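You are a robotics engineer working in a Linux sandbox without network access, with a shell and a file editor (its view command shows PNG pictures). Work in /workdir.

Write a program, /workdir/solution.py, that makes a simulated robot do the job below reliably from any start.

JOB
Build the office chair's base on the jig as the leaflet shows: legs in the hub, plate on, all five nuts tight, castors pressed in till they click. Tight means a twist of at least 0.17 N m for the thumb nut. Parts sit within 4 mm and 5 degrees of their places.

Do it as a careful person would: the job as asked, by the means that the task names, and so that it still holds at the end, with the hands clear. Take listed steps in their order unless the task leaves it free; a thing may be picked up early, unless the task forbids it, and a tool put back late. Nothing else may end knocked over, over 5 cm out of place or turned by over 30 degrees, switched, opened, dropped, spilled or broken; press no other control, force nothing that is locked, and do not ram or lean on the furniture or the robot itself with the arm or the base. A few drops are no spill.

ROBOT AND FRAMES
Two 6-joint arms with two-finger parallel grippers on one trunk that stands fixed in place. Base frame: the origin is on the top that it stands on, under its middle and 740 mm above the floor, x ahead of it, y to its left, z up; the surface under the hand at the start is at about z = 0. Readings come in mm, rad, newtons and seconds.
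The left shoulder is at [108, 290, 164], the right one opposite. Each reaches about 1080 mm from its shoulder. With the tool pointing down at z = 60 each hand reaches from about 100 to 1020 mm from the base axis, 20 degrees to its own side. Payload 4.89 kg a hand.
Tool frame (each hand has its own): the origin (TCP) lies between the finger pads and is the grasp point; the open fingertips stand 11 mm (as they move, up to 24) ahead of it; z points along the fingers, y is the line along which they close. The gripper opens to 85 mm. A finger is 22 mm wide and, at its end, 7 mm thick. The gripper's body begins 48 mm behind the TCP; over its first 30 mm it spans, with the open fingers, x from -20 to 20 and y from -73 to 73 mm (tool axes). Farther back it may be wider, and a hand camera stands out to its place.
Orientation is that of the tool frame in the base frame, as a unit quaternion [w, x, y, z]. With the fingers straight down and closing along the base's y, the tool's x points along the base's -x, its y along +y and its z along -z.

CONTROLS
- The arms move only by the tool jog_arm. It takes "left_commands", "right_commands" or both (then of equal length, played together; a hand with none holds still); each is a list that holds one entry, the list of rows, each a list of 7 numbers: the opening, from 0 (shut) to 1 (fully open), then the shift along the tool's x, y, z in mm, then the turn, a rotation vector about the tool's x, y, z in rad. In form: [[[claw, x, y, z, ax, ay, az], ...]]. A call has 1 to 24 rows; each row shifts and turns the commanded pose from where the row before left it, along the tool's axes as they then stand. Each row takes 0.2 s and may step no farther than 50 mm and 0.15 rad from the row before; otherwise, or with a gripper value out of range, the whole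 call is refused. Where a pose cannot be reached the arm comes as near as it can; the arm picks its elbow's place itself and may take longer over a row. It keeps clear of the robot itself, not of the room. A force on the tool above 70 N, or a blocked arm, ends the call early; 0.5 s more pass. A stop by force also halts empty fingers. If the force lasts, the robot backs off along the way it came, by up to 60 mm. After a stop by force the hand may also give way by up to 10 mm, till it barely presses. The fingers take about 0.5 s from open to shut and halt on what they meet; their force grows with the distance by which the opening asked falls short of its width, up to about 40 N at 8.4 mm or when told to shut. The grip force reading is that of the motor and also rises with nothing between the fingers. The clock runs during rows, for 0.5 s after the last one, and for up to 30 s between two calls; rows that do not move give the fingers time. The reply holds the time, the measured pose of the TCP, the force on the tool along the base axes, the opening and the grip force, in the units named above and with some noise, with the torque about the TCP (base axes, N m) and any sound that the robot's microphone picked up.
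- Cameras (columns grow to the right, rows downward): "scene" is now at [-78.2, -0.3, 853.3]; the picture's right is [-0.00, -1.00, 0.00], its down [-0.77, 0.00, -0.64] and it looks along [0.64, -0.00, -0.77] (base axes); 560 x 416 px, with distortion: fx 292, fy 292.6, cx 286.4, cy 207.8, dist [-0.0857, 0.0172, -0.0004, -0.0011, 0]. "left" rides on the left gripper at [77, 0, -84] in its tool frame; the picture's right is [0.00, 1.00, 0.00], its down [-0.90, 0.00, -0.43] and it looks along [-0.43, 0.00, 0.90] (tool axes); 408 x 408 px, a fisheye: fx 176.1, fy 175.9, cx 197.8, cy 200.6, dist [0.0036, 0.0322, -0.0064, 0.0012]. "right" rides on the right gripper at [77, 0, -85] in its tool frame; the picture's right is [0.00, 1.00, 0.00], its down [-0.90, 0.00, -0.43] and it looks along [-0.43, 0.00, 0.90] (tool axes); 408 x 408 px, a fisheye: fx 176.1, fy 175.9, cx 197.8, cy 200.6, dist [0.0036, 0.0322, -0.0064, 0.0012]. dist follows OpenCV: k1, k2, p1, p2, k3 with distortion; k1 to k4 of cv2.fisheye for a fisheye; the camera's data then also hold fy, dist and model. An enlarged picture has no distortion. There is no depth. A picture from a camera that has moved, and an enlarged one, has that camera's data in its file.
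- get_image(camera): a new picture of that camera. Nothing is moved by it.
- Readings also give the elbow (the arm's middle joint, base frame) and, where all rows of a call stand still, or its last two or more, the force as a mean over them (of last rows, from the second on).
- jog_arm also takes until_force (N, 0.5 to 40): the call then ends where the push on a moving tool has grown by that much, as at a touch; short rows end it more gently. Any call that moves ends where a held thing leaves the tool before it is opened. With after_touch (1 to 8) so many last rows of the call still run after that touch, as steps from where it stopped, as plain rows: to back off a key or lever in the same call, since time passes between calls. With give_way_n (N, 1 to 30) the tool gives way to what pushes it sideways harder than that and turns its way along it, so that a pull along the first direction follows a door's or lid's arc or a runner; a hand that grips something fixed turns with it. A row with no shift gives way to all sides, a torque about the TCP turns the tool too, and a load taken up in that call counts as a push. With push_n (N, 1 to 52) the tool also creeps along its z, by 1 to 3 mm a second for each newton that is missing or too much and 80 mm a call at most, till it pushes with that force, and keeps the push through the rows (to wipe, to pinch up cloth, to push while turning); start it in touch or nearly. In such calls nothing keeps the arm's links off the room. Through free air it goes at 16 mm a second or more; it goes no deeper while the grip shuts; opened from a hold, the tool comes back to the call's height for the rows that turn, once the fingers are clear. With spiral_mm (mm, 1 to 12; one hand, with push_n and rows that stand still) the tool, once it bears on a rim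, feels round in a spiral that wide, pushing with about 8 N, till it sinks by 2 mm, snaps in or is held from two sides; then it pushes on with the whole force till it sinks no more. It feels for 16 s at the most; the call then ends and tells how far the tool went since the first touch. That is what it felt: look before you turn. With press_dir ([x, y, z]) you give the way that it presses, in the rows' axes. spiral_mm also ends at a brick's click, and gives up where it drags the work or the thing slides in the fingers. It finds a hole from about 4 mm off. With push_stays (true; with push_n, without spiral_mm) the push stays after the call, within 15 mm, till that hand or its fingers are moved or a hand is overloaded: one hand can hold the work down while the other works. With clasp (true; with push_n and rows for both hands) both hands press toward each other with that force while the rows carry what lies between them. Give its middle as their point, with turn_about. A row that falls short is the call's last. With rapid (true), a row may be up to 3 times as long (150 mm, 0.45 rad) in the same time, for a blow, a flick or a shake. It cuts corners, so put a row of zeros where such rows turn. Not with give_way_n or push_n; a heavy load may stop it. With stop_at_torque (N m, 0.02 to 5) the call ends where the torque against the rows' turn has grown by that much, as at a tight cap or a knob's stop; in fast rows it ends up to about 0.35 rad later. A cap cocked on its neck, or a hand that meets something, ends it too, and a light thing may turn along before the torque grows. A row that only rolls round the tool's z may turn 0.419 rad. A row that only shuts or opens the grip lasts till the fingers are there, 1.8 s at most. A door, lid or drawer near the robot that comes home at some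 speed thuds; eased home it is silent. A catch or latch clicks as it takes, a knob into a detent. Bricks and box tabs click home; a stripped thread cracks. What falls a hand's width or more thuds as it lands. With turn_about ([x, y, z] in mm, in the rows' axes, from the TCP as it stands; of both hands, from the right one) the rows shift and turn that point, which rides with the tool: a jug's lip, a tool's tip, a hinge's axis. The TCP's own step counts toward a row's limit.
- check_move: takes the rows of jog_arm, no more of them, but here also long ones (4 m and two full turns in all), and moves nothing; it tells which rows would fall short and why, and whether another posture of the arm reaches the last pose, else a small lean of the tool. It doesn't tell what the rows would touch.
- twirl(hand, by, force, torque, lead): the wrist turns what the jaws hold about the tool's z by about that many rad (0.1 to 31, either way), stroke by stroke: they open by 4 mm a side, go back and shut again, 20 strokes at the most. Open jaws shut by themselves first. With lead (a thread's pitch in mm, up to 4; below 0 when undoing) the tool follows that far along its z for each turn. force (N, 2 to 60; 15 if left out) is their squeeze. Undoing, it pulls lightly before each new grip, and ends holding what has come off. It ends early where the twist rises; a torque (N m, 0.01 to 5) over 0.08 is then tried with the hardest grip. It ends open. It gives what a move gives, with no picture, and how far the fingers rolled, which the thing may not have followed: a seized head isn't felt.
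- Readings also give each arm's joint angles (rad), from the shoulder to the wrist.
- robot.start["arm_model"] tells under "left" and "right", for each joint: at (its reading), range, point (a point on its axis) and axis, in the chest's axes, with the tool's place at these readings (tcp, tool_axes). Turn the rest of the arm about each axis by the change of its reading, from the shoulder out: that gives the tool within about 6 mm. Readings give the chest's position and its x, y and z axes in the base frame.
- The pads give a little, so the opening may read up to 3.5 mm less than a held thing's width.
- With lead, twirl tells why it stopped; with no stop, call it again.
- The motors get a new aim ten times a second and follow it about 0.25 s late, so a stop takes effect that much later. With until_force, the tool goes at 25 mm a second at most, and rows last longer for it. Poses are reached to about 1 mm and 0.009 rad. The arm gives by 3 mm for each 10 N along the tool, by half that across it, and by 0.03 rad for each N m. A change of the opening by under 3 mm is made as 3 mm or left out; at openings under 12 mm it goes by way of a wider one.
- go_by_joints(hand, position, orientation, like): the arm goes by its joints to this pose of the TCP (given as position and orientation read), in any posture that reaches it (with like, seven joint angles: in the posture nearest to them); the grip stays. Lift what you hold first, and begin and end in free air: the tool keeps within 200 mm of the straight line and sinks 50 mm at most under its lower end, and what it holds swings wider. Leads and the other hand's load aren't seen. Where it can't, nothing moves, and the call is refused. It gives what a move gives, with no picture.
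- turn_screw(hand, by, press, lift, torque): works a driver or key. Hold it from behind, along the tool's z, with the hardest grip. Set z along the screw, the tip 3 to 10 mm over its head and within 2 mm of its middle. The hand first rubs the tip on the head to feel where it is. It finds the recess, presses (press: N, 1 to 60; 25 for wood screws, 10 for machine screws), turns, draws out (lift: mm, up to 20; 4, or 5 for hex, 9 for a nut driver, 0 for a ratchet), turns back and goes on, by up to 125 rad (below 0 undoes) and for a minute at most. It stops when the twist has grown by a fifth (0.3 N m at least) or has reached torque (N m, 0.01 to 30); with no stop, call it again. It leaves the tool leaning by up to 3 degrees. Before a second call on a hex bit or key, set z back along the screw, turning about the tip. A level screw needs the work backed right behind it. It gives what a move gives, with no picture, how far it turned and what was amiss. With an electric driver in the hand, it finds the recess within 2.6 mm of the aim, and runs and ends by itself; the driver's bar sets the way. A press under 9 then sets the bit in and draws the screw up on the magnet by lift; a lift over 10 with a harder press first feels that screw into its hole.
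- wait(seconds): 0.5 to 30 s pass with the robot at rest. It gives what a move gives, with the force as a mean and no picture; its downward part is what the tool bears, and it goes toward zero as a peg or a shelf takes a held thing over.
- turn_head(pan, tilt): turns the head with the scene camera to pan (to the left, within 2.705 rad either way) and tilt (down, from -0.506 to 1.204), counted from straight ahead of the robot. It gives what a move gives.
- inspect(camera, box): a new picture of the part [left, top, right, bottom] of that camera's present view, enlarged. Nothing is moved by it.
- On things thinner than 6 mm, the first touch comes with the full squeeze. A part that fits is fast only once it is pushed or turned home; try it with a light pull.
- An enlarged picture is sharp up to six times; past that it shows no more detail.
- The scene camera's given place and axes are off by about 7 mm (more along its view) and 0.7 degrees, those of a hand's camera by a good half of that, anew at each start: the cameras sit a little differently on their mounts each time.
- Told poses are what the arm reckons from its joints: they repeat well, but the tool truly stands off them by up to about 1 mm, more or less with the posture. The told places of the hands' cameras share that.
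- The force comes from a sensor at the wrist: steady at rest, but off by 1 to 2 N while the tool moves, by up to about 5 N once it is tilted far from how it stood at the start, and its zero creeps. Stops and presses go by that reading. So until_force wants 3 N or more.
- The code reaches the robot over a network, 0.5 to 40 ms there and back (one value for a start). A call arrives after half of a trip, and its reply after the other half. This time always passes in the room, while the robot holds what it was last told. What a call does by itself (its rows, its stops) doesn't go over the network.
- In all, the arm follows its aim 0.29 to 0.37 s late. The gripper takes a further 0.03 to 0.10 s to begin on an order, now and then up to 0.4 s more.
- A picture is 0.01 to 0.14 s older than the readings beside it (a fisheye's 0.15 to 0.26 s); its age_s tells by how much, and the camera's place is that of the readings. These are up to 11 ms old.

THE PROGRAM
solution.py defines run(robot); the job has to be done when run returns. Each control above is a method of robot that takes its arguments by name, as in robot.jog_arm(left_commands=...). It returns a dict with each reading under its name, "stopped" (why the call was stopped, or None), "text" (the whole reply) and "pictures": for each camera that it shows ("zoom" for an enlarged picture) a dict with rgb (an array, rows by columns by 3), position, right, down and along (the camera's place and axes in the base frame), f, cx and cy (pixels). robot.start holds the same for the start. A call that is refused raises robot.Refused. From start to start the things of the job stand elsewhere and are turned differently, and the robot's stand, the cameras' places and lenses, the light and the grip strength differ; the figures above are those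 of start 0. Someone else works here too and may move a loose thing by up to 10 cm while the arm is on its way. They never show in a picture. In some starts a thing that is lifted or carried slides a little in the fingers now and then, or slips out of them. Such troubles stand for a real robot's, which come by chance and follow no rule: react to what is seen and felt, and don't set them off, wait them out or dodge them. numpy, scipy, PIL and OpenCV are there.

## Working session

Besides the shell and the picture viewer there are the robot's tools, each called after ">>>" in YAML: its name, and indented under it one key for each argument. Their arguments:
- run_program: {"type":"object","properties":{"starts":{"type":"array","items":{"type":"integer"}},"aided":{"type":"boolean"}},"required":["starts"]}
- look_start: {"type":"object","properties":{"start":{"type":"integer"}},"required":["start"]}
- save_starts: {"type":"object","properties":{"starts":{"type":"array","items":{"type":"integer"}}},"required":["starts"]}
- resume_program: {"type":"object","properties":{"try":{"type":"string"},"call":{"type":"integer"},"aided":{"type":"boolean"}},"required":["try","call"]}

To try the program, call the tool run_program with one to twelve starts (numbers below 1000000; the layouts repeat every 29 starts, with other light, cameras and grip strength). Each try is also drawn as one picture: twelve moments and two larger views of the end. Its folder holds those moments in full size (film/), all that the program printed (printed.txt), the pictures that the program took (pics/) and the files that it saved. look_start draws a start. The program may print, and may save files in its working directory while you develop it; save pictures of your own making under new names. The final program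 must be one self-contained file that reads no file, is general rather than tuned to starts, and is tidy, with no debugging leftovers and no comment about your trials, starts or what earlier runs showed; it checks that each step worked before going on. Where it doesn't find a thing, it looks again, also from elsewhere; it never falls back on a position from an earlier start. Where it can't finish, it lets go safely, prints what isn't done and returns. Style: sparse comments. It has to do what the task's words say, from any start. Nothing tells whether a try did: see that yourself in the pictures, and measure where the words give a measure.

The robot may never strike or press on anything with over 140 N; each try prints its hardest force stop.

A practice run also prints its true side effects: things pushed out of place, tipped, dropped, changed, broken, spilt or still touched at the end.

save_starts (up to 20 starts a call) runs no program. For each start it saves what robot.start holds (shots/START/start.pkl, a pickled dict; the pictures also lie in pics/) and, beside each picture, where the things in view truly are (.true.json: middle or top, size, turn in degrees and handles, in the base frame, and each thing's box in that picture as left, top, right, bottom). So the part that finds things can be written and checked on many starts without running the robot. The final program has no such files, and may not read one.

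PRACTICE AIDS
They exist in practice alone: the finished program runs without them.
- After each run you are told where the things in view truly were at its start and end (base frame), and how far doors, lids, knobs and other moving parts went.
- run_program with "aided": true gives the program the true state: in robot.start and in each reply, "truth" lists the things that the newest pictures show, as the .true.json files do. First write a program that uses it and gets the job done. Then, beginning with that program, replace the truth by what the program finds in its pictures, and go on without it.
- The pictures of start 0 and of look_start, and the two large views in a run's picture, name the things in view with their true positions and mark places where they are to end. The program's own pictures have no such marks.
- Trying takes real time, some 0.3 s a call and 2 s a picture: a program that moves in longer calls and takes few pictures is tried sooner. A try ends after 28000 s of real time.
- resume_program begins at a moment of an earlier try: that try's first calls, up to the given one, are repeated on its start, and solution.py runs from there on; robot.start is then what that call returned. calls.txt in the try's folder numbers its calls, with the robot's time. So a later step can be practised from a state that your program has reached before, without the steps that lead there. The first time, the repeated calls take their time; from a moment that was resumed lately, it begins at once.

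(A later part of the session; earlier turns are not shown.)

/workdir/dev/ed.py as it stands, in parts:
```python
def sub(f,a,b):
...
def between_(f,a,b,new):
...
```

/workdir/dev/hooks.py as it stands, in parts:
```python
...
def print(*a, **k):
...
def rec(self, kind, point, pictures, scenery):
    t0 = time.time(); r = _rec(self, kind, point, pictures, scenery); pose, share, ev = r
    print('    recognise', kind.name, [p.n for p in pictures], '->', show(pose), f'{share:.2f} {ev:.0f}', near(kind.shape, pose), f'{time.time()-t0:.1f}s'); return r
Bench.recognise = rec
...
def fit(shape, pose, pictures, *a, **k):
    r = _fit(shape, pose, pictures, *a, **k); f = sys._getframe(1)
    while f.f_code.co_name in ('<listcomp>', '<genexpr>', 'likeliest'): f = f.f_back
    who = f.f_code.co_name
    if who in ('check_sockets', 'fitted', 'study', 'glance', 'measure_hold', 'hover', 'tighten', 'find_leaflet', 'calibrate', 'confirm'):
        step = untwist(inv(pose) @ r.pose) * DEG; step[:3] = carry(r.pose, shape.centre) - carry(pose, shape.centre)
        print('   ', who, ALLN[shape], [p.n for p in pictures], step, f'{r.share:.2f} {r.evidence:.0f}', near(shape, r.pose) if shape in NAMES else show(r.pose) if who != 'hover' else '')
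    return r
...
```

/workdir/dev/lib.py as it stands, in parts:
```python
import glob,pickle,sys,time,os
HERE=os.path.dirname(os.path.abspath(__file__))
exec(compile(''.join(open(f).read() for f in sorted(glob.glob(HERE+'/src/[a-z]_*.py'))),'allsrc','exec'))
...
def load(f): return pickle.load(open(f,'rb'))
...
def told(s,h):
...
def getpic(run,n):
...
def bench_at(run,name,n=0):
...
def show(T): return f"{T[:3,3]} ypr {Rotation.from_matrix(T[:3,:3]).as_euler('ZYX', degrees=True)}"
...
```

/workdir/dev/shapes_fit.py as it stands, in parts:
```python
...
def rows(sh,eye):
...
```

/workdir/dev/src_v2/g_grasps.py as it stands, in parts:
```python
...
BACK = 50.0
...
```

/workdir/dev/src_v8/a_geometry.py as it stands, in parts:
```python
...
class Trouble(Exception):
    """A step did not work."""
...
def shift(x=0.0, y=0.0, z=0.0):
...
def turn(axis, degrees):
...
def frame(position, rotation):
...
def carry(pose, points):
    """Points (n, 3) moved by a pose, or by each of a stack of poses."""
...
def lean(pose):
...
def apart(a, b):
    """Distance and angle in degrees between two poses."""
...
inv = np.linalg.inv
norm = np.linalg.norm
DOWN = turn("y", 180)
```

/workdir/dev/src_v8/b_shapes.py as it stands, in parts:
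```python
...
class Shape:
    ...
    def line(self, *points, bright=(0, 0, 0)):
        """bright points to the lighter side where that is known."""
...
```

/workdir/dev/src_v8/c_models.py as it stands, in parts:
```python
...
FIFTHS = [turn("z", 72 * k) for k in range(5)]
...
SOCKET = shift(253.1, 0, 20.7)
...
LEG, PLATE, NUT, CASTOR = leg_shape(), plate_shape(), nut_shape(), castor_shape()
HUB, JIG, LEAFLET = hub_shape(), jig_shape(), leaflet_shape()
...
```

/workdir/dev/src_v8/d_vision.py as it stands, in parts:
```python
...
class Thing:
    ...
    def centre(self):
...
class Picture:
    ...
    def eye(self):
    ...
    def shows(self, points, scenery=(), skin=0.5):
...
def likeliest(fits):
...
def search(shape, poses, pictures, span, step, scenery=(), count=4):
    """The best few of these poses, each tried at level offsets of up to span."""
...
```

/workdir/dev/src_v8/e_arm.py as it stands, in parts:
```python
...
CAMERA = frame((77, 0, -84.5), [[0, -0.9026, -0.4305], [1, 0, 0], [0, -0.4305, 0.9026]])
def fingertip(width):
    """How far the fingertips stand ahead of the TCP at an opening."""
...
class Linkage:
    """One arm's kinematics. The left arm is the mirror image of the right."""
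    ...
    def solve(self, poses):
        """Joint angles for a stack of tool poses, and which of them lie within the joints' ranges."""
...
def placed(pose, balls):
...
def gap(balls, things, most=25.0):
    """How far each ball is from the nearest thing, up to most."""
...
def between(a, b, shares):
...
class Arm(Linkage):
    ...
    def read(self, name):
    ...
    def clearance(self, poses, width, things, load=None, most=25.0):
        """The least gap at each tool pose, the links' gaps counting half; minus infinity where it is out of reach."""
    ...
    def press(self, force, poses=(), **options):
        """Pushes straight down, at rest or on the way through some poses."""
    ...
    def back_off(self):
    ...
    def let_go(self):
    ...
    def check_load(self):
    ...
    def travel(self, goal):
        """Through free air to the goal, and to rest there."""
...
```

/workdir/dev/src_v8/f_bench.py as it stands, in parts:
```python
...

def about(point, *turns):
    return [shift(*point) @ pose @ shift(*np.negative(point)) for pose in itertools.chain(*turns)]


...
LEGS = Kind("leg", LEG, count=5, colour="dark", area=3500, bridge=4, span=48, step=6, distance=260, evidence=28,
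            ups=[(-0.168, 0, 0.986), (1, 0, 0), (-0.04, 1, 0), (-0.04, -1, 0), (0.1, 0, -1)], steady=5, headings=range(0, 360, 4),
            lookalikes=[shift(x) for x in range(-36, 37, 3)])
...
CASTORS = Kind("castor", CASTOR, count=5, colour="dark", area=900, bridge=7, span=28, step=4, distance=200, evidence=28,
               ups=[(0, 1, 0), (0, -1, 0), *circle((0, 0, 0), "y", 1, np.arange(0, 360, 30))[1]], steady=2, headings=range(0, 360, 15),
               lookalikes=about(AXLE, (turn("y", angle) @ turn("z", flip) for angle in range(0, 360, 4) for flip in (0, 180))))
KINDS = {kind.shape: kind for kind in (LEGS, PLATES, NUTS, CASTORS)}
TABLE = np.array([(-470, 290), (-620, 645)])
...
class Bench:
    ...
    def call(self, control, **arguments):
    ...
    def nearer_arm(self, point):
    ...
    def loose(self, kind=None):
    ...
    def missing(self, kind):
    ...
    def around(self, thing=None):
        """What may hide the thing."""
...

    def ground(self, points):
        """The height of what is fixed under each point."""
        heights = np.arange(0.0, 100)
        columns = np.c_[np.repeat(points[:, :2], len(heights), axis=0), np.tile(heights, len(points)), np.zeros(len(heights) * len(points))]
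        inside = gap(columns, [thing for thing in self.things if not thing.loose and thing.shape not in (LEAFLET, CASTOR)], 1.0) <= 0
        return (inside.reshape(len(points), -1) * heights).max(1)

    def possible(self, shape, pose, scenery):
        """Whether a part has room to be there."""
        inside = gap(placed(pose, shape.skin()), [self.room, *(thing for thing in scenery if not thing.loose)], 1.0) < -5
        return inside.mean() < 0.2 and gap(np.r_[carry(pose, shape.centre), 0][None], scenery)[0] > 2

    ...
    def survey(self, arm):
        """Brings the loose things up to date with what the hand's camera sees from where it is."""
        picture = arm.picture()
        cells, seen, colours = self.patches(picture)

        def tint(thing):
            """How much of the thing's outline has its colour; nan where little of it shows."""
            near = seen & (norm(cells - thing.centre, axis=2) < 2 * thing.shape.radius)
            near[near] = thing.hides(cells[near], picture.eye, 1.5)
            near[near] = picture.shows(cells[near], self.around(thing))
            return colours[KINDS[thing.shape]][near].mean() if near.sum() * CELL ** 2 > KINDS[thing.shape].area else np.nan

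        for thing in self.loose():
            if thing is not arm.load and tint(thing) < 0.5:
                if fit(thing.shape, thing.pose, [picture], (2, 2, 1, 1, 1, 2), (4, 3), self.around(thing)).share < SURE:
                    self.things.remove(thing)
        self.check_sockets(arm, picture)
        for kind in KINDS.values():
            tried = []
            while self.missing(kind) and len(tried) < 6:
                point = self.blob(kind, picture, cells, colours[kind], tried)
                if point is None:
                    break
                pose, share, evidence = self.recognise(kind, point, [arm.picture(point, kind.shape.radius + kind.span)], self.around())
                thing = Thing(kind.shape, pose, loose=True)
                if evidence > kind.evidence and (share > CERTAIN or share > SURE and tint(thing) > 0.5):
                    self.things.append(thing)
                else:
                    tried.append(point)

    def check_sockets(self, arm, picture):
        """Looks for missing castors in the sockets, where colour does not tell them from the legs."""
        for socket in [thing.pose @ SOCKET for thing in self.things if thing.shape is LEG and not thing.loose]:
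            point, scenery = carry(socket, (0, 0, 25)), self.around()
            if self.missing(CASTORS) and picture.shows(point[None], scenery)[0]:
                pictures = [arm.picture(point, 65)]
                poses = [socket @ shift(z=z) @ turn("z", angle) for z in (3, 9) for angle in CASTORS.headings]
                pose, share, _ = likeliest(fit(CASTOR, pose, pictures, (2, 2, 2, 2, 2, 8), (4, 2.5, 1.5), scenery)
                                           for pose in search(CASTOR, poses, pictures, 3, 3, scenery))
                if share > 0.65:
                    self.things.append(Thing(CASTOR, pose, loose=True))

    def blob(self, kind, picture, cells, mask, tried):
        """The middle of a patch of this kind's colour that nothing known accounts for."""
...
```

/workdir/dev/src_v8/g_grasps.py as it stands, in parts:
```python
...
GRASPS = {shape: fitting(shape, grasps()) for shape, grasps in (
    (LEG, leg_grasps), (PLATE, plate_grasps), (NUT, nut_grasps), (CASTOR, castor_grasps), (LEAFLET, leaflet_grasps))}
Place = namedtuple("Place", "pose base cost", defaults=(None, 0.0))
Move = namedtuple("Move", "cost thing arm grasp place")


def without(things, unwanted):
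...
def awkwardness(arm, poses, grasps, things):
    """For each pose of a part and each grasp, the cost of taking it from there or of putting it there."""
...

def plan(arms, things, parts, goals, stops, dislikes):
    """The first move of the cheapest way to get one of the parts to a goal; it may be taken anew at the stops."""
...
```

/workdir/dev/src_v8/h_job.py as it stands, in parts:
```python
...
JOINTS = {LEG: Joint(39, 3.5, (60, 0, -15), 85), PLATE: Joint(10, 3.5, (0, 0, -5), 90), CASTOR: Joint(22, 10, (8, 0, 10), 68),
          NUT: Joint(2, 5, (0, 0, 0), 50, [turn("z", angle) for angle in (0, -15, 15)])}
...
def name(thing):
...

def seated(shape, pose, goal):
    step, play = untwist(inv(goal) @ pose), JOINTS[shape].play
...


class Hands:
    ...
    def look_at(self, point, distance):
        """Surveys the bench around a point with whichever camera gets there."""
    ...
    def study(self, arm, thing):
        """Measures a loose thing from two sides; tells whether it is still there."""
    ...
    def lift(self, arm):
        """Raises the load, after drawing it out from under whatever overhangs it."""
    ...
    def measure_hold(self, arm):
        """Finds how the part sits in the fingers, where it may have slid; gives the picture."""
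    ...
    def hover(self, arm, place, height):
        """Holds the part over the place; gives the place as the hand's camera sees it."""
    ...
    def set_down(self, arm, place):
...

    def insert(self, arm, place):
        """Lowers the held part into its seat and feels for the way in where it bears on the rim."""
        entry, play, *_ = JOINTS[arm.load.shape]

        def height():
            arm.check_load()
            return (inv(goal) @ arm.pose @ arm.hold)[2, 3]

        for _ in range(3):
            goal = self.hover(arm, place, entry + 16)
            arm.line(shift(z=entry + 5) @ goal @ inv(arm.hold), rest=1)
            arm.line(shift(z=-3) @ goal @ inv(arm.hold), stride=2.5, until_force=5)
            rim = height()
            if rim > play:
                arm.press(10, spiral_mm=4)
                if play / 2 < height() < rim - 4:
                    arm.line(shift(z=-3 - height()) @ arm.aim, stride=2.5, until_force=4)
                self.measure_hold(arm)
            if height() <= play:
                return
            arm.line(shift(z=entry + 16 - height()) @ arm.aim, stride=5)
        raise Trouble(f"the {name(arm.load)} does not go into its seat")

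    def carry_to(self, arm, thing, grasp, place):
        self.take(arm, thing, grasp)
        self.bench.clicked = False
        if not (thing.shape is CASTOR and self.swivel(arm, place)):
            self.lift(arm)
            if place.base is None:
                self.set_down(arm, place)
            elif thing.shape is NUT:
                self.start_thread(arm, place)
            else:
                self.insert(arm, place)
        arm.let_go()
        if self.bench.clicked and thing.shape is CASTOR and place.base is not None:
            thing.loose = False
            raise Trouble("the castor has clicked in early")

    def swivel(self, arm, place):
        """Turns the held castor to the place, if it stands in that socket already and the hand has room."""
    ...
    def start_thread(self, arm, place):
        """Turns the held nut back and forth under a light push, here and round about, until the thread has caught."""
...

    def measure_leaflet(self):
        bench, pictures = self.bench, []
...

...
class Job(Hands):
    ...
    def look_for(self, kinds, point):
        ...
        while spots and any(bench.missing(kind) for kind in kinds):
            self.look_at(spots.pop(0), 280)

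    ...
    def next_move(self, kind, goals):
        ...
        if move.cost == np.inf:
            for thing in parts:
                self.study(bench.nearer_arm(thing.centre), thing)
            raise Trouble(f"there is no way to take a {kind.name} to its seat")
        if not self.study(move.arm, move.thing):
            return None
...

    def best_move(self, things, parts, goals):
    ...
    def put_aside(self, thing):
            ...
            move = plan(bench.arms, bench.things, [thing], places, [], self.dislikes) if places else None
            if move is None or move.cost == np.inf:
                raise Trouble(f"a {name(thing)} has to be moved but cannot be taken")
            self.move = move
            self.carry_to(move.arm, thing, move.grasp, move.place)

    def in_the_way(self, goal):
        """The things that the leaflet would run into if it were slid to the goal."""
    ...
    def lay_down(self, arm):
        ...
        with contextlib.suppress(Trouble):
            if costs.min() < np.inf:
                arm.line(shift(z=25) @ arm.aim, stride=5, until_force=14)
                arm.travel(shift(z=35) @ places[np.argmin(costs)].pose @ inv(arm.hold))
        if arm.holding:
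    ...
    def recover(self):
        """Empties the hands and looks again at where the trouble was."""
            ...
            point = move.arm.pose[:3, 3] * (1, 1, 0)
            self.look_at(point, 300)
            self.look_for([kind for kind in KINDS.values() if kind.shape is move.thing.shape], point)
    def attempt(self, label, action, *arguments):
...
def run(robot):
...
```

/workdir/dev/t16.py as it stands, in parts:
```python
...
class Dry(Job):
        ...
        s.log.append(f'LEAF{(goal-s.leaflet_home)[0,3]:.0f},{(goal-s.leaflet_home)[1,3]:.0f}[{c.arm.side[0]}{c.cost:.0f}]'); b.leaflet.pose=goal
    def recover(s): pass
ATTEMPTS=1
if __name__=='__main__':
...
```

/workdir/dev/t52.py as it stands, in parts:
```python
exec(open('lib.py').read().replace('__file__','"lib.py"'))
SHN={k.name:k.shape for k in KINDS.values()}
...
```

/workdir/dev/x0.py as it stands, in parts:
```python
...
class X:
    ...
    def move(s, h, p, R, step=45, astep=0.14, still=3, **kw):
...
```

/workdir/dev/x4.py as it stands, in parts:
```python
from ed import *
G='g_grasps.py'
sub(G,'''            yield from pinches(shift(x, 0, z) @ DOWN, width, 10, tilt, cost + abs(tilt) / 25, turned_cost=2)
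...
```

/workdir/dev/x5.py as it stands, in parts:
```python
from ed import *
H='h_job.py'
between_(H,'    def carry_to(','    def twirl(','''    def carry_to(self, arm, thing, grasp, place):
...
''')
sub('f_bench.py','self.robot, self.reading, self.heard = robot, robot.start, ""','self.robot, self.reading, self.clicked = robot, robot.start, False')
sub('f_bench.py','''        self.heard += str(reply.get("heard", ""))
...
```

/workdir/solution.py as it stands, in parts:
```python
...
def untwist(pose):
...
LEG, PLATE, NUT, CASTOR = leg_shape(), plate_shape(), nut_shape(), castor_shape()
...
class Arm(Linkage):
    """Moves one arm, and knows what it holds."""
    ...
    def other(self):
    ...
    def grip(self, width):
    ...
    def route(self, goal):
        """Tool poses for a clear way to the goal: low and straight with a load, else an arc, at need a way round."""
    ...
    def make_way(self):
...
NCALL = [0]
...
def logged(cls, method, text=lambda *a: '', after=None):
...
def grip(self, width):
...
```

View /workdir/pics/m.png

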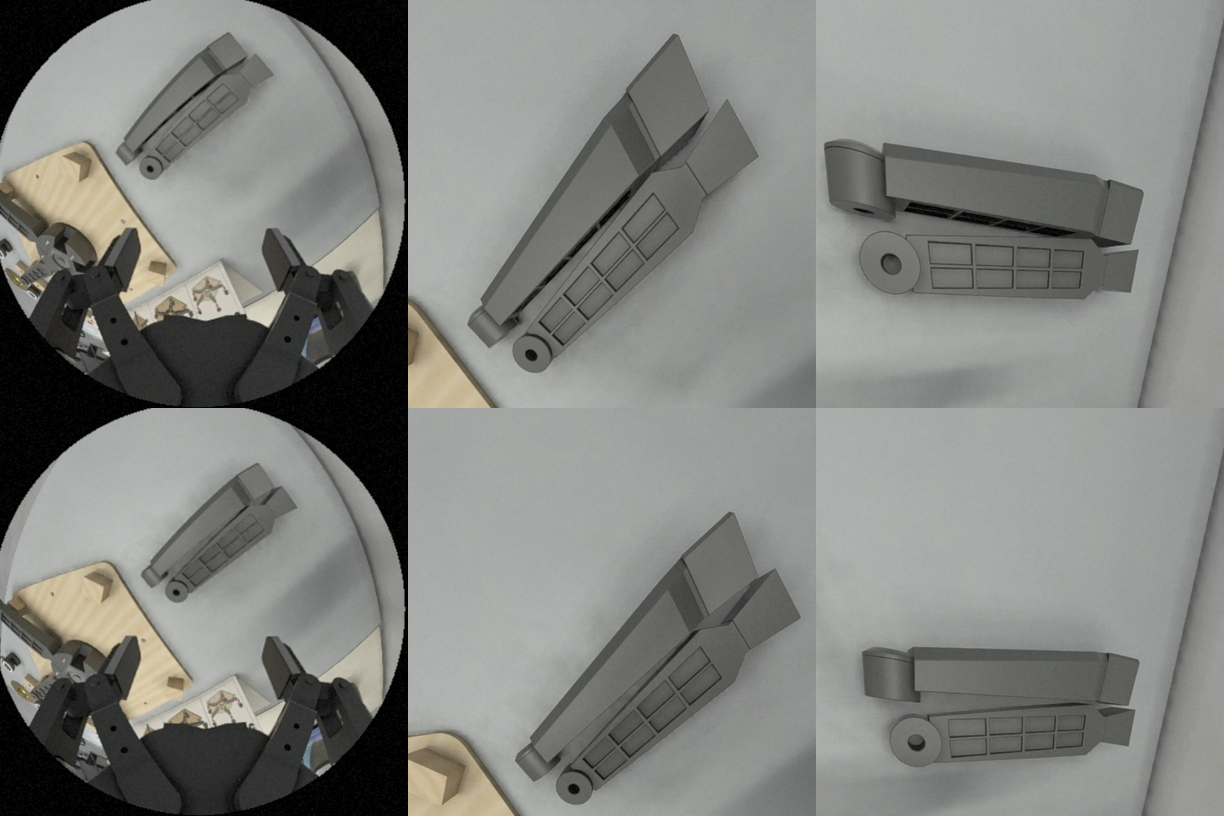

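```bash
cd /workdir/dev; cat t30.py; sed -n 1,103p src/b_shapes.py | grep -n "def \|\"\"\"" ; sed -n '/def distance/,/def hides/p' src/b_shapes.py; python3 - <<'EOF'
exec(open('lib.py').read().replace('__file__','"lib.py"'))
b=bench_at((46,32),'thumbnut4',3) if 0 else None
import subprocess
print(subprocess.run("grep -n '^== thumb' ../runs/046_start32/log.txt",shell=True,capture_output=True,text=True).stdout)
p=getpic((46,32),359); tool=p.told@inv(CAMERA); L=Linkage('left'); print(show(tool),L.solve(tool[None]))
g=shift(637.3,-25,98.8); T=frame(g[:3,3],tool[:3,:3]); print(L.solve(T[None]))
EOF
grep -n "cp_\|take #34[0-9]" ../runs/046_start32/log.txt | cut -c1-100; ls ../runs/046_start32/cp*
```

```text
# Monte Carlo of fallen parts
exec(open('t16.py').read().replace("__name__=='__main__'","False"))
import io,contextlib as cl
def state(n,kind,k):
    j=Dry(n); b=j.bench; H=b.hub.pose; order=[LEGS,PLATES,NUTS,CASTORS]; steps=list(j.steps)
    first={LEGS:0,PLATES:5,NUTS:6,CASTORS:11}[kind]
    for i,st in enumerate(steps[:first+k]):
        kk=LEGS if i<5 else PLATES if i<6 else NUTS if i<11 else CASTORS
        t=b.loose(kk)[0]; t.loose=False
        t.pose=H if kk is PLATES else H@st[2]@(np.eye(4) if kk is LEGS else STUD@shift(z=3) if kk is NUTS else SOCKET)
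    for t in b.loose():
        if any(j.crowds(t,o) for o in b.things if not o.loose and o.shape in KINDS): t.pose=j.open_places(t,t.centre)[0].pose
    return j,steps[first+k]
def fallen(j,kind,r,up,xy):
    b=j.bench; t=b.loose(kind)[0]; P=shift(*carry(b.jig.pose,(*xy,0)))@turn('z',r.uniform(0,360))@resting(kind.shape,up)
    others=without(b.things,t)
    for z in (65,12,0):
        Q=shift(z=z)@P; sk=placed(Q,kind.shape.skin()); low=sk[sk[:,2]<z+3]
        if np.mean(gap(low,others)<3)>(0.8 if z!=12 else 0.1):
            if gap(sk,others).min()>-1 and gap(placed(shift(z=2)@Q,kind.shape.skin()),others).min()>-1: t.pose=Q; return t
            return None
UPS={NUTS:[(0,0,1),(0,0,-1),(1,0,0),(.87,0,.49),(.87,0,.49),(.87,0,.49)],CASTORS:[(0,1,0),(0,-1,0),(-.71,0,.71),(-.71,0,.71),(1,0,.05)],LEGS:[LEGS.ups[k] for k in (0,2,3,4)],PLATES:[(0,0,1)]}
if __name__=='__main__':
  kind={'nut':NUTS,'castor':CASTORS,'leg':LEGS,'plate':PLATES}[sys.argv[1]]; r=np.random.default_rng(int(sys.argv[3]) if sys.argv[3:] else 0); done=0; bad=0
  while done<int(sys.argv[2]):
    n=int(r.integers(18)); k=int(r.integers(kind.count)) if kind is not NUTS and kind is not CASTORS else 4
    j,st=state(n,kind,k); up=UPS[kind][r.integers(len(UPS[kind]))]
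    xy=r.normal(0,130,2) if kind is NUTS and r.random()<.6 else (r.uniform(-300,280),r.uniform(-600,600) if kind is not LEGS else r.uniform(-500,0))
    t=fallen(j,kind,r,up,xy)
    if t is None: continue
    P=t.pose
    if kind is LEGS:
        for o in j.bench.loose(kind):
            if o is not t: j.bench.things.remove(o)
    done+=1; t0=time.time(); out=io.StringIO()
    with cl.redirect_stdout(out): ok=j.attempt(*st)
    bad+=not ok
    print('ok ' if ok else 'BAD',n,k,np.round(xy),'z%.0f'%carry(P,kind.shape.centre)[2],up,'yaw %.0f'%heading(P),' '.join(j.log),out.getvalue().strip()[:70],f'{time.time()-t0:.0f}s',flush=True)
    if not ok: pickle.dump((n,k,P),open(f'/tmp/bad_{sys.argv[1]}_{done}.pkl','wb'))
  print(bad,'of',done)
5:def box(x, y, z):
9:def circle(centre, axis, radius, angles):
10:    """Points on a circle about a coordinate axis, with their outward directions."""
17:def drum(centre, axis, radius, ends, sides=16):
24:    """Convex solids for hiding and clearance, and the edges that show in a picture."""
26:    def __init__(self, spacing=4.0):
31:    def solid(self, points):
39:    def _samples(self, a, b):
44:    def line(self, *points, bright=(0, 0, 0)):
45:        """bright points to the lighter side where that is known."""
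51:    def ring(self, centre, axis, radius, span=(0, 360), bright=0):
52:        """bright is 1 where the outside is known to be the lighter side, -1 for the inside."""
59:    def tube(self, a, b, radius, arc=(0, 0, 0)):
60:        """A round outline; where it is not a whole tube, arc points from the axis to its chord, in radii."""
63:    def skin(self):
64:        """Points on the surface, as balls of no size."""
68:    def hides(self, points, eye, skin=0.5):
79:    def outline(self, eye):
80:        """Rows of point, tangent and lighter side for the edges seen from eye, in the shape's frame."""
93:    def distance(self, points, reach):
94:        """A lower bound of the distance to the surface, below zero inside; looked at up to reach."""
    def distance(self, points, reach):
        """A lower bound of the distance to the surface, below zero inside; looked at up to reach."""
        distance = np.full(len(points), np.inf)
        near = np.flatnonzero(norm(points - self.centre, axis=1) < self.radius + reach)
        for planes, low, high in self.solids:
            outside = norm(np.maximum(low - points[near], points[near] - high).clip(0), axis=1)
            close = outside < reach[near]
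            gap = (points[near[close]] @ planes[:, :3].T + planes[:, 3]).max(1)
            gap = np.where(gap > 0, np.maximum(gap, outside[close]), gap)
            distance[near[close]] = np.minimum(distance[near[close]], gap)
        return distance
128:== thumb nut 1 call 197 t=439.2 real 567 missing [0, 0, 0, 0]
158:== thumb nut 2 call 230 t=630.3 real 705 missing [0, 0, 0, 0]
189:== thumb nut 3 call 267 t=862.8 real 897 missing [0, 0, 0, 0]
220:== thumb nut 4 call 304 t=1092.0 real 1078 missing [0, 0, 0, 0]
251:== thumb nut 5 call 342 t=1325.0 real 1261 missing [0, 0, 0, 0]

[638.38 -24.99 117.15] ypr [ 57.07 -54.76 179.83] (array([[ 0.74,  0.82,  1.21,  1.81,  2.51, -1.29]]), array([ True]))
(array([[ 0.74,  0.84,  1.23,  1.84,  2.51, -1.29]]), array([ True]))
254:  take #348 left thumb nut at [929.5 223.1  10.6] cost 5.9 w 24 g [-12.6  12.6  27.5] ypr [-45. 
../runs/046_start32/cp_castor1.pkl
../runs/046_start32/cp_castor2.pkl
../runs/046_start32/cp_castor3.pkl
../runs/046_start32/cp_castor4.pkl
../runs/046_start32/cp_castor5.pkl
../runs/046_start32/cp_clampplate.pkl
../runs/046_start32/cp_findingthejig.pkl
../runs/046_start32/cp_leg1.pkl
../runs/046_start32/cp_leg2.pkl
../runs/046_start32/cp_leg3.pkl
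../runs/046_start32/cp_leg4.pkl
../runs/046_start32/cp_leg5.pkl
../runs/046_start32/cp_thumbnut1.pkl
../runs/046_start32/cp_thumbnut2.pkl
../runs/046_start32/cp_thumbnut3.pkl
../runs/046_start32/cp_thumbnut4.pkl
../runs/046_start32/cp_thumbnut5.pkl
../runs/046_start32/cp_tidyingup.pkl
```

```bash
cd /workdir/dev; ls -t e*.py t*.py | head -20; for r in 041_start34 042_start34 043_start34 044_start34; do echo $r; ls ../runs/$r | head -5; wc -l ../runs/$r/log.txt; done; head -c 1500 ../runs/042_start34/log.txt; cat e42.py 2>/dev/null | head -40
```

```text
t53.py
t52.py
t51.py
t50.py
e43.py
t43.py
t42.py
t41.py
t16.py
t40.py
t39.py
t38.py
e42.py
t37.py
e41.py
t36.py
e40.py
t30.py
e31.py
t35.py
041_start34
calls.txt
film
film.png
log.txt
p0000.pkl
16 ../runs/041_start34/log.txt
042_start34
calls.txt
film
film.png
log.txt
pics
15 ../runs/042_start34/log.txt
043_start34
calls.txt
film
film.png
log.txt
p0000.pkl
19 ../runs/043_start34/log.txt
044_start34
calls.txt
film
film.png
log.txt
p0000.pkl
3 ../runs/044_start34/log.txt
left hand would fall short: row 19, 20, 21, 22, 23 (row 19: the arm would meet the robot's body; short by 9.0 mm and 0.035 rad; no clear posture reaches the last pose from here; it does with the tool turned by [0.017, -0.052, -0.262] rad about the base axes)
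left hand would fall short: row 19, 20, 21, 22, 23 (row 19: the arm would meet the robot's body; short by 11.0 mm and 0.052 rad; no clear posture reaches the last pose from here; it does with the tool turned by [0.14, -0.035, -0.209] rad about the base axes)
left hand would fall short: row 21, 22, 23 (row 21: the arm would meet the robot's body; short by 8.0 mm and 0.035 rad; no clear posture reaches the last pose from here; it does with the tool turned by [0.07, -0.052, -0.244] rad about the base axes)
claw 1.0 q4 1.0 1 -2.50:2.67B -2.00:2.67B -1.50:2.77B -1.00:ok -0.50:ok 0.00:ok 0.50:2.72B 1.00:2.67B 1.50:2.72B 2.00:ok 2.50:ok
claw 1.0 q4 1.0 -1 -1.50:ok -0.75:ok 0.00:ok 0.75:ok 1.50:ok 2.50:ok
claw 1.0 q4 1.8 1 -2.50:2.62B -2.00:2.57B -1.50:2.72B -1.00:ok -0.50:ok 0.00:ok 0.50:2.67B 1.00:2.57B 1.50:2.67B 2.00:2.87B 2.50:ok
claw 1.0 q4 1.8 -1 -1.50:ok -0.75:ok 0.00:ok 0.75:ok 1.50:ok 2.50:ok
claw 1.0 q4 2.6 1 -2.50:2.57B -2.00:2.57B -1.50:2.67B -1.00:ok -0.50:ok 0.00:ok 0.50:2.72B 1.00:2.57B 1.50:2.62B 2.00:2.87B 2.50:ok
claw 1.0 q4 2.6 -1 -1.50:ok -0.75:ok 0.00:ok 0.75:ok 1.50:ok 2.50:ok
claw 0.3 q4 1.0 1 -1.50:2.77B -0.75:ok 0.00:ok 0.75:2.67B 1.50:2.72B 2.50:ok
claw 0.3 q4 1.0 -1 -1.50:ok -0.75:ok 0.00:ok 0.75:ok 1.def run(robot):
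    j = Job(robot); b = j.bench
    b.find_jig()
    for a in b.arms: a.make_way()
    rng = np.random.default_rng(int(abs(b.hub.pose[0, 3]) * 100)); rec = []
    things = [t for t in b.things if t is not b.leaflet]
    t0 = time.time()
    for arm in b.arms:
        q0 = arm.joints; n = 0
        while n < 900:
            P = np.array([shift(rng.uniform(120, 700), rng.uniform(-700, 700), rng.uniform(10, 450)) @ turn('z', rng.uniform(0, 360)) @ turn('y', rng.uniform(0, 80)) @ turn('z', rng.uniform(0, 360)) @ DOWN for _ in range(60)])
            P = P[arm.clearance(P, 85, things) > 0.5]
            for q in arm.solve(P)[0]:
                qs = np.linspace(q0, q, 21)[1:]; ps = arm.forward(qs)
                cl = arm.clearance(ps, 85, things)
                if cl.min() < 0: continue
                edge = (np.minimum(q - JOINT_LOW, JOINT_HIGH - q) < 0.2).any() or cl.min() < 20
                if not edge and rng.random() > 0.15: continue
                ps = [arm.pose, *ps]
                rows = [[1.0, *map(float, untwist(inv(a) @ c))] for a, c in zip(ps, ps[1:])]
                try: r = robot.check_move(**{arm.side + '_commands': [rows]})
                except robot.Refused as e: print('refused', e); continue
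                t = r['text'].replace('\n', ' | '); n += 1
                rec.append((arm.side, q, t))
                if 'every row' not in t:
                    k = int(re.search(r'row (\d+)', t).group(1)) - 1
                    print(' ', arm.side, 'q', [round(float(v), 2) for v in qs[k]], 'p', ps[k + 1][:3, 3], 'cl', round(cl[k], 1), t[:200])
    pickle.dump(rec, open('rec.pkl', 'wb'))
    print('bad', sum('every row' not in r[2] for r in rec), 'of', len(rec), time.time() - t0)
```

```bash
cd /workdir/dev; cat > /tmp/p3.py <<'EOF'
from ed import *
between_('f_bench.py','    def ground(self, points):','    def possible(','''    def ground(self, points):
        """The height of what is fixed under each point."""
        return tops(points, [thing for thing in self.things if not thing.loose and thing.shape not in (LEAFLET, CASTOR)])

''')
sub('f_bench.py','''def about(point, *turns):''','''def tops(points, things):
    """The height of the things over each point of the table."""
    heights = np.arange(0.0, 140)
    columns = np.c_[np.repeat(points[:, :2], len(heights), axis=0), np.tile(heights, len(points)), np.zeros(len(heights) * len(points))]
    return ((gap(columns, things, 1.0) <= 0).reshape(len(points), -1) * heights).max(1)


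def about(point, *turns):''')
sub('h_job.py','''    def measure_leaflet(self):''','''    def drag(self, arm, tool, step):
        """Presses the shut fingertips on a thing and draws it along."""
        arm.claw = 0.0
        arm.travel(tool @ shift(z=-BACK / 2))
        arm.line(shift(z=4) @ tool)
        if arm.line(shift(z=-12) @ tool, stride=1.5, until_force=3):
            arm.press(6, between(arm.aim, shift(*step) @ arm.aim, np.linspace(0, 1, int(norm(step) / 4))[1:]))
        arm.line(shift(z=8) @ arm.aim)
        arm.back_off()

    def measure_leaflet(self):''')
sub('g_grasps.py','''def plan(arms,''','''def best_drag(arms, things, part):
    """The drag that opens the part to most grasps: how many more, the arm, its pose on the part's top and the step."""
    things, grasps, skin = without(things, part), GRASPS[part.shape], placed(shift(z=3) @ part.pose, part.shape.skin())
    top = shift(*part.centre[:2], tops(part.centre[None], [part])[0])
    tools = np.array([top @ turn("z", angle) @ turn("y", tilt) @ turn("z", roll) @ DOWN @ shift(z=-fingertip(0) - tilt / 7)
                      for tilt in (0, 25, 50) for angle in range(0, 360, 30) for roll in (0, 90, 180, 270)[:4 if tilt else 1]])
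    now = sum(np.isfinite(awkwardness(arm, [part.pose], grasps, things)).sum() for arm in arms)
    best = Drag(0, None, None, None)
    for angle, distance in itertools.product(range(0, 360, 30), (25, 50, 80)):
        step = carry(turn("z", angle), (distance, 0, 0))
        steps = between(np.eye(4), shift(*step), np.linspace(0, 1, 7))
        if gap(placed(steps, skin).reshape(-1, 4), things).min() < min(0, gap(skin, things).min()) - 1.5:
            continue
        gain = sum(np.isfinite(awkwardness(arm, [steps[-1] @ part.pose], grasps, things)).sum() for arm in arms) - now
        for arm in arms:
            poses = np.vstack([steps[:, None] @ tools, steps[::6, None] @ tools @ shift(z=-BACK)])
            if gain > best.gain:
                room = arm.clearance(poses.reshape(-1, 4, 4), 0, things, most=6.0).reshape(poses.shape[:2]).min(0)
                if room.max() > 1:
                    best = Drag(gain, arm, tools[np.argmax(room + lean(tools) / 20 - 99 * (room <= 1))], step)
    return best


def plan(arms,''')
sub('g_grasps.py','''Move = namedtuple("Move", "cost thing arm grasp place")
''','''Move = namedtuple("Move", "cost thing arm grasp place")
Drag = namedtuple("Drag", "gain arm tool step")
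''')
sub('h_job.py','''            for thing in parts:
                self.study(bench.nearer_arm(thing.centre), thing)
            raise Trouble(f"there is no way to take a {kind.name} to its seat")
''','''            parts = [thing for thing in parts if thing in bench.things and self.study(bench.nearer_arm(thing.centre), thing)]
            if parts and self.best_move(bench.things, parts, goals).cost == np.inf:
                self.draw_free(parts)
            return None
''')
sub('h_job.py','''            if move is None or move.cost == np.inf:
                raise Trouble(f"a {name(thing)} has to be moved but cannot be taken")
            self.move = move
''','''            if move is None or move.cost == np.inf:
                return self.draw_free([thing])
            self.move = move
''')
sub('h_job.py','''    def in_the_way(self, goal):''','''    def draw_free(self, parts):
        """Drags one of these parts, which no grasp fits, into the open."""
        bench = self.bench
        drag, thing = max(((best_drag(bench.arms, bench.things, thing), thing) for thing in parts), key=lambda pair: pair[0].gain)
        if not drag.gain:
            raise Trouble(f"no hand gets at the {name(thing)}")
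        self.drag(*drag[1:])
        thing.pose = shift(*drag.step) @ thing.pose
        self.study(drag.arm, thing)

    def in_the_way(self, goal):''')
EOF
PYTHONPATH=. python3 /tmp/p3.py; cat ed.py; python3 - <<'EOF'
s=open('t16.py').read()
s=s.replace("    def recover(s): pass","    def recover(s): pass\n    def drag(s,arm,tool,step): s.log.append(f'DRAG{norm(step):.0f}t{180-lean(tool):.0f}')")
open('t16.py','w').write(s)
EOF
cat > t54.py <<'EOF'
exec(open('t16.py').read().split("if __name__")[0])
j=Dry(6); j.bench=b=bench_at((46,6),'leg4',6)
t0=time.time()
for t in b.loose(LEGS):
    d=best_drag(b.arms,b.things,t); print(show(t.pose),d.gain,d.arm and (d.arm.side,show(d.tool),d.step),time.time()-t0)
print(j.attempt(*j.steps[3]),j.log)
EOF
python3 t54.py
```

```text
def sub(f,a,b):
    f='/workdir/dev/src/'+f; s=open(f).read(); assert s.count(a)==1,(f,s.count(a),a); open(f,'w').write(s.replace(a,b))
def between_(f,a,b,new):
    f='/workdir/dev/src/'+f; s=open(f).read(); i=s.index(a); j=s.index(b,i); open(f,'w').write(s[:i]+new+s[j:])
{'leg': 90, 'clamp plate': 180, 'thumb nut': 240, 'castor': 366, 'leaflet': 54}
[ 730.97 -556.27   53.92] ypr [90.34  9.76  4.93] 40 ('right', '[ 729.28 -405.22   58.94] ypr [180.   0. 180.]', array([-40.  ,  69.28,   0.  ])) 0.5878174304962158
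[ 747.02 -546.6    38.56] ypr [ 82.33   5.3  -88.91] 5 ('right', '[ 776.67 -395.03   69.94] ypr [180.   0. 180.]', array([25.,  0.,  0.])) 0.828258752822876
True ['DRAG80t0', 'Rle2']
```

```bash
cd /workdir/dev; cat > /tmp/p4.py <<'EOF'
from ed import *
between_('h_job.py','    def insert(self, arm, place):','    def carry_to(','''    def insert(self, arm, place):
        """Lowers the held part into its seat; feels for the way in where it bears on the rim, and squares it where it jams."""
        shape, goal = arm.load.shape, place.pose
        entry, play, *_ = JOINTS[shape]

        def height():
            arm.check_load()
            return offset(shape, arm.pose @ arm.hold, goal)[2]

        inside = entered(shape, arm.pose @ arm.hold, goal)
        for _ in range(4):
            if inside:
                arm.line(shift(*goal[:3, :3] @ offset(shape, arm.pose @ arm.hold, goal)) @ goal @ inv(arm.hold), stride=2, until_force=15)
            else:
                goal = self.hover(arm, place, entry + 16)
                arm.line(shift(z=entry + 5) @ goal @ inv(arm.hold), rest=1)
            arm.line(shift(z=-3 - height()) @ arm.aim, stride=2.5, until_force=5)
            if height() > play:
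                arm.press(10, spiral_mm=4)
                self.measure_hold(arm)
            if height() <= play or self.bench.clicked:
                return
            inside = entered(shape, arm.pose @ arm.hold, goal)
            if not inside:
                arm.line(shift(z=entry + 16 - height()) @ arm.aim, stride=5)
        if inside:
            arm.let_go()
        raise Trouble(f"the {KINDS[shape].name} does not go into its seat")

''')
sub('h_job.py','''        if not (thing.shape is CASTOR and self.swivel(arm, place)):
            self.lift(arm)
            if place.base is None:
                self.set_down(arm, place)
            elif thing.shape is NUT:
                self.start_thread(arm, place)
            else:
                self.insert(arm, place)
''','''        if place.base is None:
            self.lift(arm)
            self.set_down(arm, place)
        elif thing.shape is NUT:
            self.lift(arm)
            self.start_thread(arm, place)
        elif not (thing.shape is CASTOR and self.swivel(arm, place)):
            if not entered(thing.shape, thing.pose, place.pose):
                self.lift(arm)
            self.insert(arm, place)
''')
sub('h_job.py','''def seated(shape, pose, goal):''','''def offset(shape, pose, goal):
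    """How far a part's joint is from home, along the axes of its seat."""
    return carry(inv(goal) @ pose, JOINTS[shape].focus) - JOINTS[shape].focus


def entered(shape, pose, goal):
    x, y, z = offset(shape, pose, goal)
    return np.hypot(x, y) < 6 and -7 < z < JOINTS[shape].entry - 4 and apart(pose, goal)[1] < 22


def seated(shape, pose, goal):''')
sub('h_job.py','''            if costs.min() < np.inf:
                arm.line(shift(z=25) @ arm.aim, stride=5, until_force=14)
''','''            if costs.min() < np.inf and not arm.line(shift(z=25) @ arm.aim, stride=5, until_force=14):
''')
sub('h_job.py','self.look_at(spots.pop(0), 280)','self.look_at(spots.pop(0), 340)')
sub('h_job.py','self.look_at(point, 300)','self.look_at(point, 340)')
sub('h_job.py','best_drag(bench.arms, bench.things, thing)','best_drag(bench, thing)')
sub('g_grasps.py','def best_drag(arms, things, part):','def best_drag(bench, part):')
sub('g_grasps.py','''    things, grasps, skin = without(things, part), GRASPS[part.shape], placed(shift(z=3) @ part.pose, part.shape.skin())
''','''    arms, things, grasps = bench.arms, without(bench.things, part), GRASPS[part.shape]
    skin = placed(shift(z=3) @ part.pose, part.shape.skin())
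''')
sub('g_grasps.py','''        if gap(placed(steps, skin).reshape(-1, 4), things).min() < min(0, gap(skin, things).min()) - 1.5:
            continue
''','''        margin = (carry(inv(bench.jig.pose), part.centre + step)[:2, None] - TABLE) * (1, -1)
        if margin.min() < 40 or gap(placed(steps, skin).reshape(-1, 4), things).min() < min(0, gap(skin, things).min()) - 1.5:
            continue
''')
between_('f_bench.py','    def check_sockets(self, arm, picture):','    def blob(','''    def check_seats(self, arm, picture):
        """Looks for missing legs and castors in their seats, where colour does not tell them from what holds them."""
        legs = [thing for thing in self.things if thing.shape is LEG]
        tilted = about((57, 0, -20), (turn("y", angle) for angle in range(-16, 17, 4)))
        swivelled = [turn("z", angle) for angle in CASTORS.headings]
        seats = [(LEGS, self.hub.pose @ fifth, tilted, range(0, 43, 6)) for fifth in FIFTHS
                 if all(apart(leg.pose, self.hub.pose @ fifth)[1] > 20 or apart(leg.pose, self.hub.pose)[0] > 60 for leg in legs)]
        seats += [(CASTORS, leg.pose @ SOCKET, swivelled, (3, 9)) for leg in legs if not leg.loose]
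        for kind, seat, turns, heights in seats:
            point, scenery = carry(seat, kind.shape.centre * (kind is LEGS, 0, 0)) + (0, 0, 25), self.around()
            if self.missing(kind) and picture.shows(point[None], scenery)[0]:
                pictures = [arm.picture(point, kind.shape.radius + 20)]
                poses = [seat @ shift(z=z) @ pose for z in heights for pose in turns]
                pose, share, evidence = likeliest(fit(kind.shape, pose, pictures, (2, 2, 3, 2, 3, 8), (4, 2.5, 1.5), scenery)
                                                  for pose in search(kind.shape, poses, pictures, 3, 3, scenery))
                if share > 0.65 and evidence > kind.evidence / 2:
                    self.things.append(Thing(kind.shape, pose, loose=True))

''')
sub('f_bench.py','self.check_sockets(arm, picture)','self.check_seats(arm, picture)')
EOF
PYTHONPATH=. python3 /tmp/p4.py; sed -i "s/'check_sockets'/'check_seats'/" hooks.py; grep -n "check_sockets" -r ../runs/04[56]*/log.txt | awk '{print $(NF-12),$(NF-11),$(NF-10),$(NF-9)}' | head -0; cat > t55.py <<'EOF'
exec(open('lib.py').read().replace('__file__','"lib.py"'))
print(CASTOR.radius,CASTOR.centre,LEG.radius,LEG.centre)
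run=(46,39); b=bench_at(run,'leg4',10)
t=min(b.loose(LEGS),key=lambda t:t.centre[0]); b.things.remove(t)
class A:
    def picture(s,point=None,radius=0): return s.p
a=A()
_fit=fit
def fit(*x,**k):
    r=_fit(*x,**k); R.append(r); return r
for n in (190,191,192,193,195,199,200,203,206,213,214,267,268,270,273,274,275,276):
    try: a.p=getpic(run,n)
    except FileNotFoundError: continue
    R=[]; k=len(b.things); t0=time.time(); b.check_seats(a,a.p)
    print(n,a.p.data.get('model'),[(round(r.share,2),int(max(r.evidence,-999))) for r in R],[show(t.pose) for t in b.things[k:]],f'{time.time()-t0:.1f}s'); del b.things[k:]
EOF
python3 t55.py
```

```text
48.299119483245455 [20.03  0.   19.  ] 121.24716491530843 [154.85   0.    -9.15]
190 fisheye [(0.83, 94), (0.84, 95), (0.69, 51), (0.64, 36)] ['[670.93  49.45  82.69] ypr [-143.78  -15.29   -1.04]'] 0.4s
191 None [(0.8, 88), (0.66, 53), (0.61, 32), (0.52, 15)] ['[670.85  49.59  82.54] ypr [-143.71  -15.4    -0.98]'] 0.3s
192 None [(0.78, 84), (0.65, 51), (0.62, 34), (0.52, 16)] ['[670.83  49.6   82.51] ypr [-143.7   -15.4    -0.91]'] 0.3s
193 None [(0.8, 87), (0.63, 46), (0.52, 14), (0.61, 33)] ['[670.81  49.61  82.47] ypr [-143.7   -15.42   -0.9 ]'] 0.3s
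195 fisheye [(0.22, -56), (0.23, -53), (0.22, -52), (0.2, -63)] [] 0.3s
199 fisheye [(0.82, 56), (0.81, 52), (0.61, 15), (0.83, 44)] ['[671.15  48.02  82.71] ypr [-143.96  -15.43   -1.13]'] 0.3s
200 None [(0.83, 73), (0.74, 54), (0.6, 22), (0.55, 15)] ['[670.94  48.17  82.32] ypr [-143.87  -15.52   -1.08]'] 0.3s
213 fisheye [(0.81, 70), (0.79, 67), (0.62, 31), (0.62, 34)] ['[669.12  48.65  80.78] ypr [-143.71  -16.16   -0.73]'] 0.3s
214 None [(0.87, 108), (0.65, 51), (0.44, -9), (0.51, 14)] ['[667.5   48.5   80.29] ypr [-143.58  -16.05   -0.74]'] 0.4s
268 fisheye [(0.7, 65), (0.67, 54), (0.67, 54), (0.4, -15)] ['[665.34  45.44  61.59] ypr [-143.95    0.07    0.23]'] 0.4s
270 None [(0.74, 76), (0.6, 36), (0.36, -26), (0.32, -33)] ['[665.72  45.18  62.07] ypr [-144.17    0.18    0.34]'] 0.4s
273 fisheye [(0.79, 82), (0.8, 84), (0.77, 71), (0.83, 83)] ['[665.44  44.25  63.46] ypr [-144.16    0.44   -0.78]'] 0.4s
274 None [(0.73, 67), (0.75, 73), (0.72, 58), (0.73, 64)] ['[666.06  43.01  61.99] ypr [-144.62    0.15   -2.08]'] 0.4s
275 None [(0.73, 69), (0.72, 67), (0.72, 62), (0.73, 61)] ['[665.91  43.27  62.5 ] ypr [-144.53    0.28   -1.91]'] 0.4s
276 None [(0.86, 103), (0.88, 105), (0.81, 78), (0.74, 67)] ['[665.64  43.86  61.14] ypr [-144.29   -0.07   -0.89]'] 0.3s
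```

```bash
cd /workdir/dev; cat > /tmp/p5.py <<'EOF'
from ed import *
between_('h_job.py','def offset(shape, pose, goal):','def seated(','''def offset(shape, pose, goal):
    """How far a part is from home, measured at the mouth of its seat."""
    mouth = JOINTS[shape].focus[0], 0, 0
    return mouth - carry(inv(pose) @ goal, mouth)


def entered(shape, pose, goal):
    x, y, z = offset(shape, pose, goal)
    return np.hypot(x, y) < 6 and -7 < z < JOINTS[shape].entry - 4 + 0.3 * lean(pose) and apart(pose, goal)[1] < 22


''')
sub('h_job.py','''arm.line(shift(*goal[:3, :3] @ offset(shape, arm.pose @ arm.hold, goal)) @ goal @ inv(arm.hold), stride=2, until_force=15)''',
'''arm.line(goal @ shift(*offset(shape, arm.pose @ arm.hold, goal)) @ inv(arm.hold), stride=2, until_force=15)''')
between_('f_bench.py','''        seats = [(LEGS, self.hub.pose @ fifth, tilted''','''                pose, share, evidence = likeliest(fit(kind.shape''','''        seats = [(LEGS, slot, carry(slot, LEG.centre), tilted, range(0, 43, 6)) for slot in self.hub.pose @ np.array(FIFTHS)
                 if all(norm(leg.centre - carry(slot, LEG.centre)) > 60 for leg in legs)]
        seats += [(CASTORS, leg.pose @ SOCKET, (leg.pose @ SOCKET)[:3, 3], swivelled, (3, 9)) for leg in legs if not leg.loose]
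        for kind, seat, point, turns, heights in seats:
            point, scenery = point + (0, 0, 25), self.around()
            if self.missing(kind) and picture.shows(point[None], scenery)[0]:
                pictures = [arm.picture(point, kind.shape.radius + 20)]
                poses = [seat @ shift(z=z) @ pose for z in heights for pose in turns]
''')
EOF
PYTHONPATH=. python3 /tmp/p5.py; python3 t55.py | head -4
cat > e50.py <<'EOF'
# drops loads at random points of their way
import os
DROP = dict(rng=None, left=0)
DROPS = {LEG: 0.45, PLATE: 0.5, NUT: 0.0, CASTOR: 0.0}
_travel = Arm.travel
def travel(self, goal):
    if DROP['rng'] is None: DROP['rng'] = np.random.default_rng(int(self.bench.robot.start['pictures']['scene']['rgb'].sum()) + SEED)
    rng = DROP['rng']
    if self.load is not None and self.load.shape in DROPS and apart(self.aim, goal)[0] > 60 and sys._getframe(1).f_code.co_name == 'hover' and DROP['left'] > 0 and rng.random() < DROPS[self.load.shape]:
        DROP['left'] -= 1
        self.other.make_way(); P = self.route(goal); k = int(rng.choice([rng.uniform(0, .3), rng.uniform(0, 1), rng.uniform(.7, 1)]) * len(P))
        P = [self.aim, *P]; rows = [[self.claw if i < k else 1.0, *map(float, untwist(inv(a) @ b))] for i, (a, b) in enumerate(zip(P, P[1:]))][:k + 2]
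        rows += [[1.0] + [0.0] * 6] * 3
        for part in (rows[:max(0, len(rows) - 48)], rows[-48:-24], rows[-24:]):
            if part: self.bench.call('jog_arm', **{self.side + '_commands': [part]})
        self.aim = self.pose; self.line(shift(z=30) @ self.aim); self.grip(0)
        print(f'DROP {name(self.load)} #{NCALL[0]} at', self.pose[:3, 3])
        raise Trouble('dropped on purpose')
    return _travel(self, goal)
Arm.travel = travel
_att2 = Job.attempt
def attempt2(self, label, *a):
    DROP['left'] = 1
    return _att2(self, label, *a)
Job.attempt = attempt2
logged(Hands, 'drag', lambda j, arm, tool, step: f'{arm.side} {show(tool)} {step}')
SEED = 0
STOP = 'thumb nut 1'
EOF
python3 build.py dev e50.py; python3 -c "import ast;ast.parse(open('../solution.py').read())"; python3 t54.py
```

```text
48.299119483245455 [20.03  0.   19.  ] 121.24716491530843 [154.85   0.    -9.15]
190 fisheye [(0.83, 94), (0.84, 95), (0.69, 51), (0.64, 36)] ['[670.93  49.45  82.69] ypr [-143.78  -15.29   -1.04]'] 0.4s
191 None [(0.8, 88), (0.66, 53), (0.61, 32), (0.52, 15)] ['[670.85  49.59  82.54] ypr [-143.71  -15.4    -0.98]'] 0.4s
192 None [(0.78, 84), (0.65, 51), (0.62, 34), (0.52, 16)] ['[670.83  49.6   82.51] ypr [-143.7   -15.4    -0.91]'] 0.4s
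2012 lines
{'leg': 90, 'clamp plate': 180, 'thumb nut': 240, 'castor': 366, 'leaflet': 54}Traceback (most recent call last):
  File "/workdir/dev/t54.py", line 5, in <module>
    d=best_drag(b.arms,b.things,t); print(show(t.pose),d.gain,d.arm and (d.arm.side,show(d.tool),d.step),time.time()-t0)
TypeError: best_drag() takes 2 positional arguments but 3 were given
```

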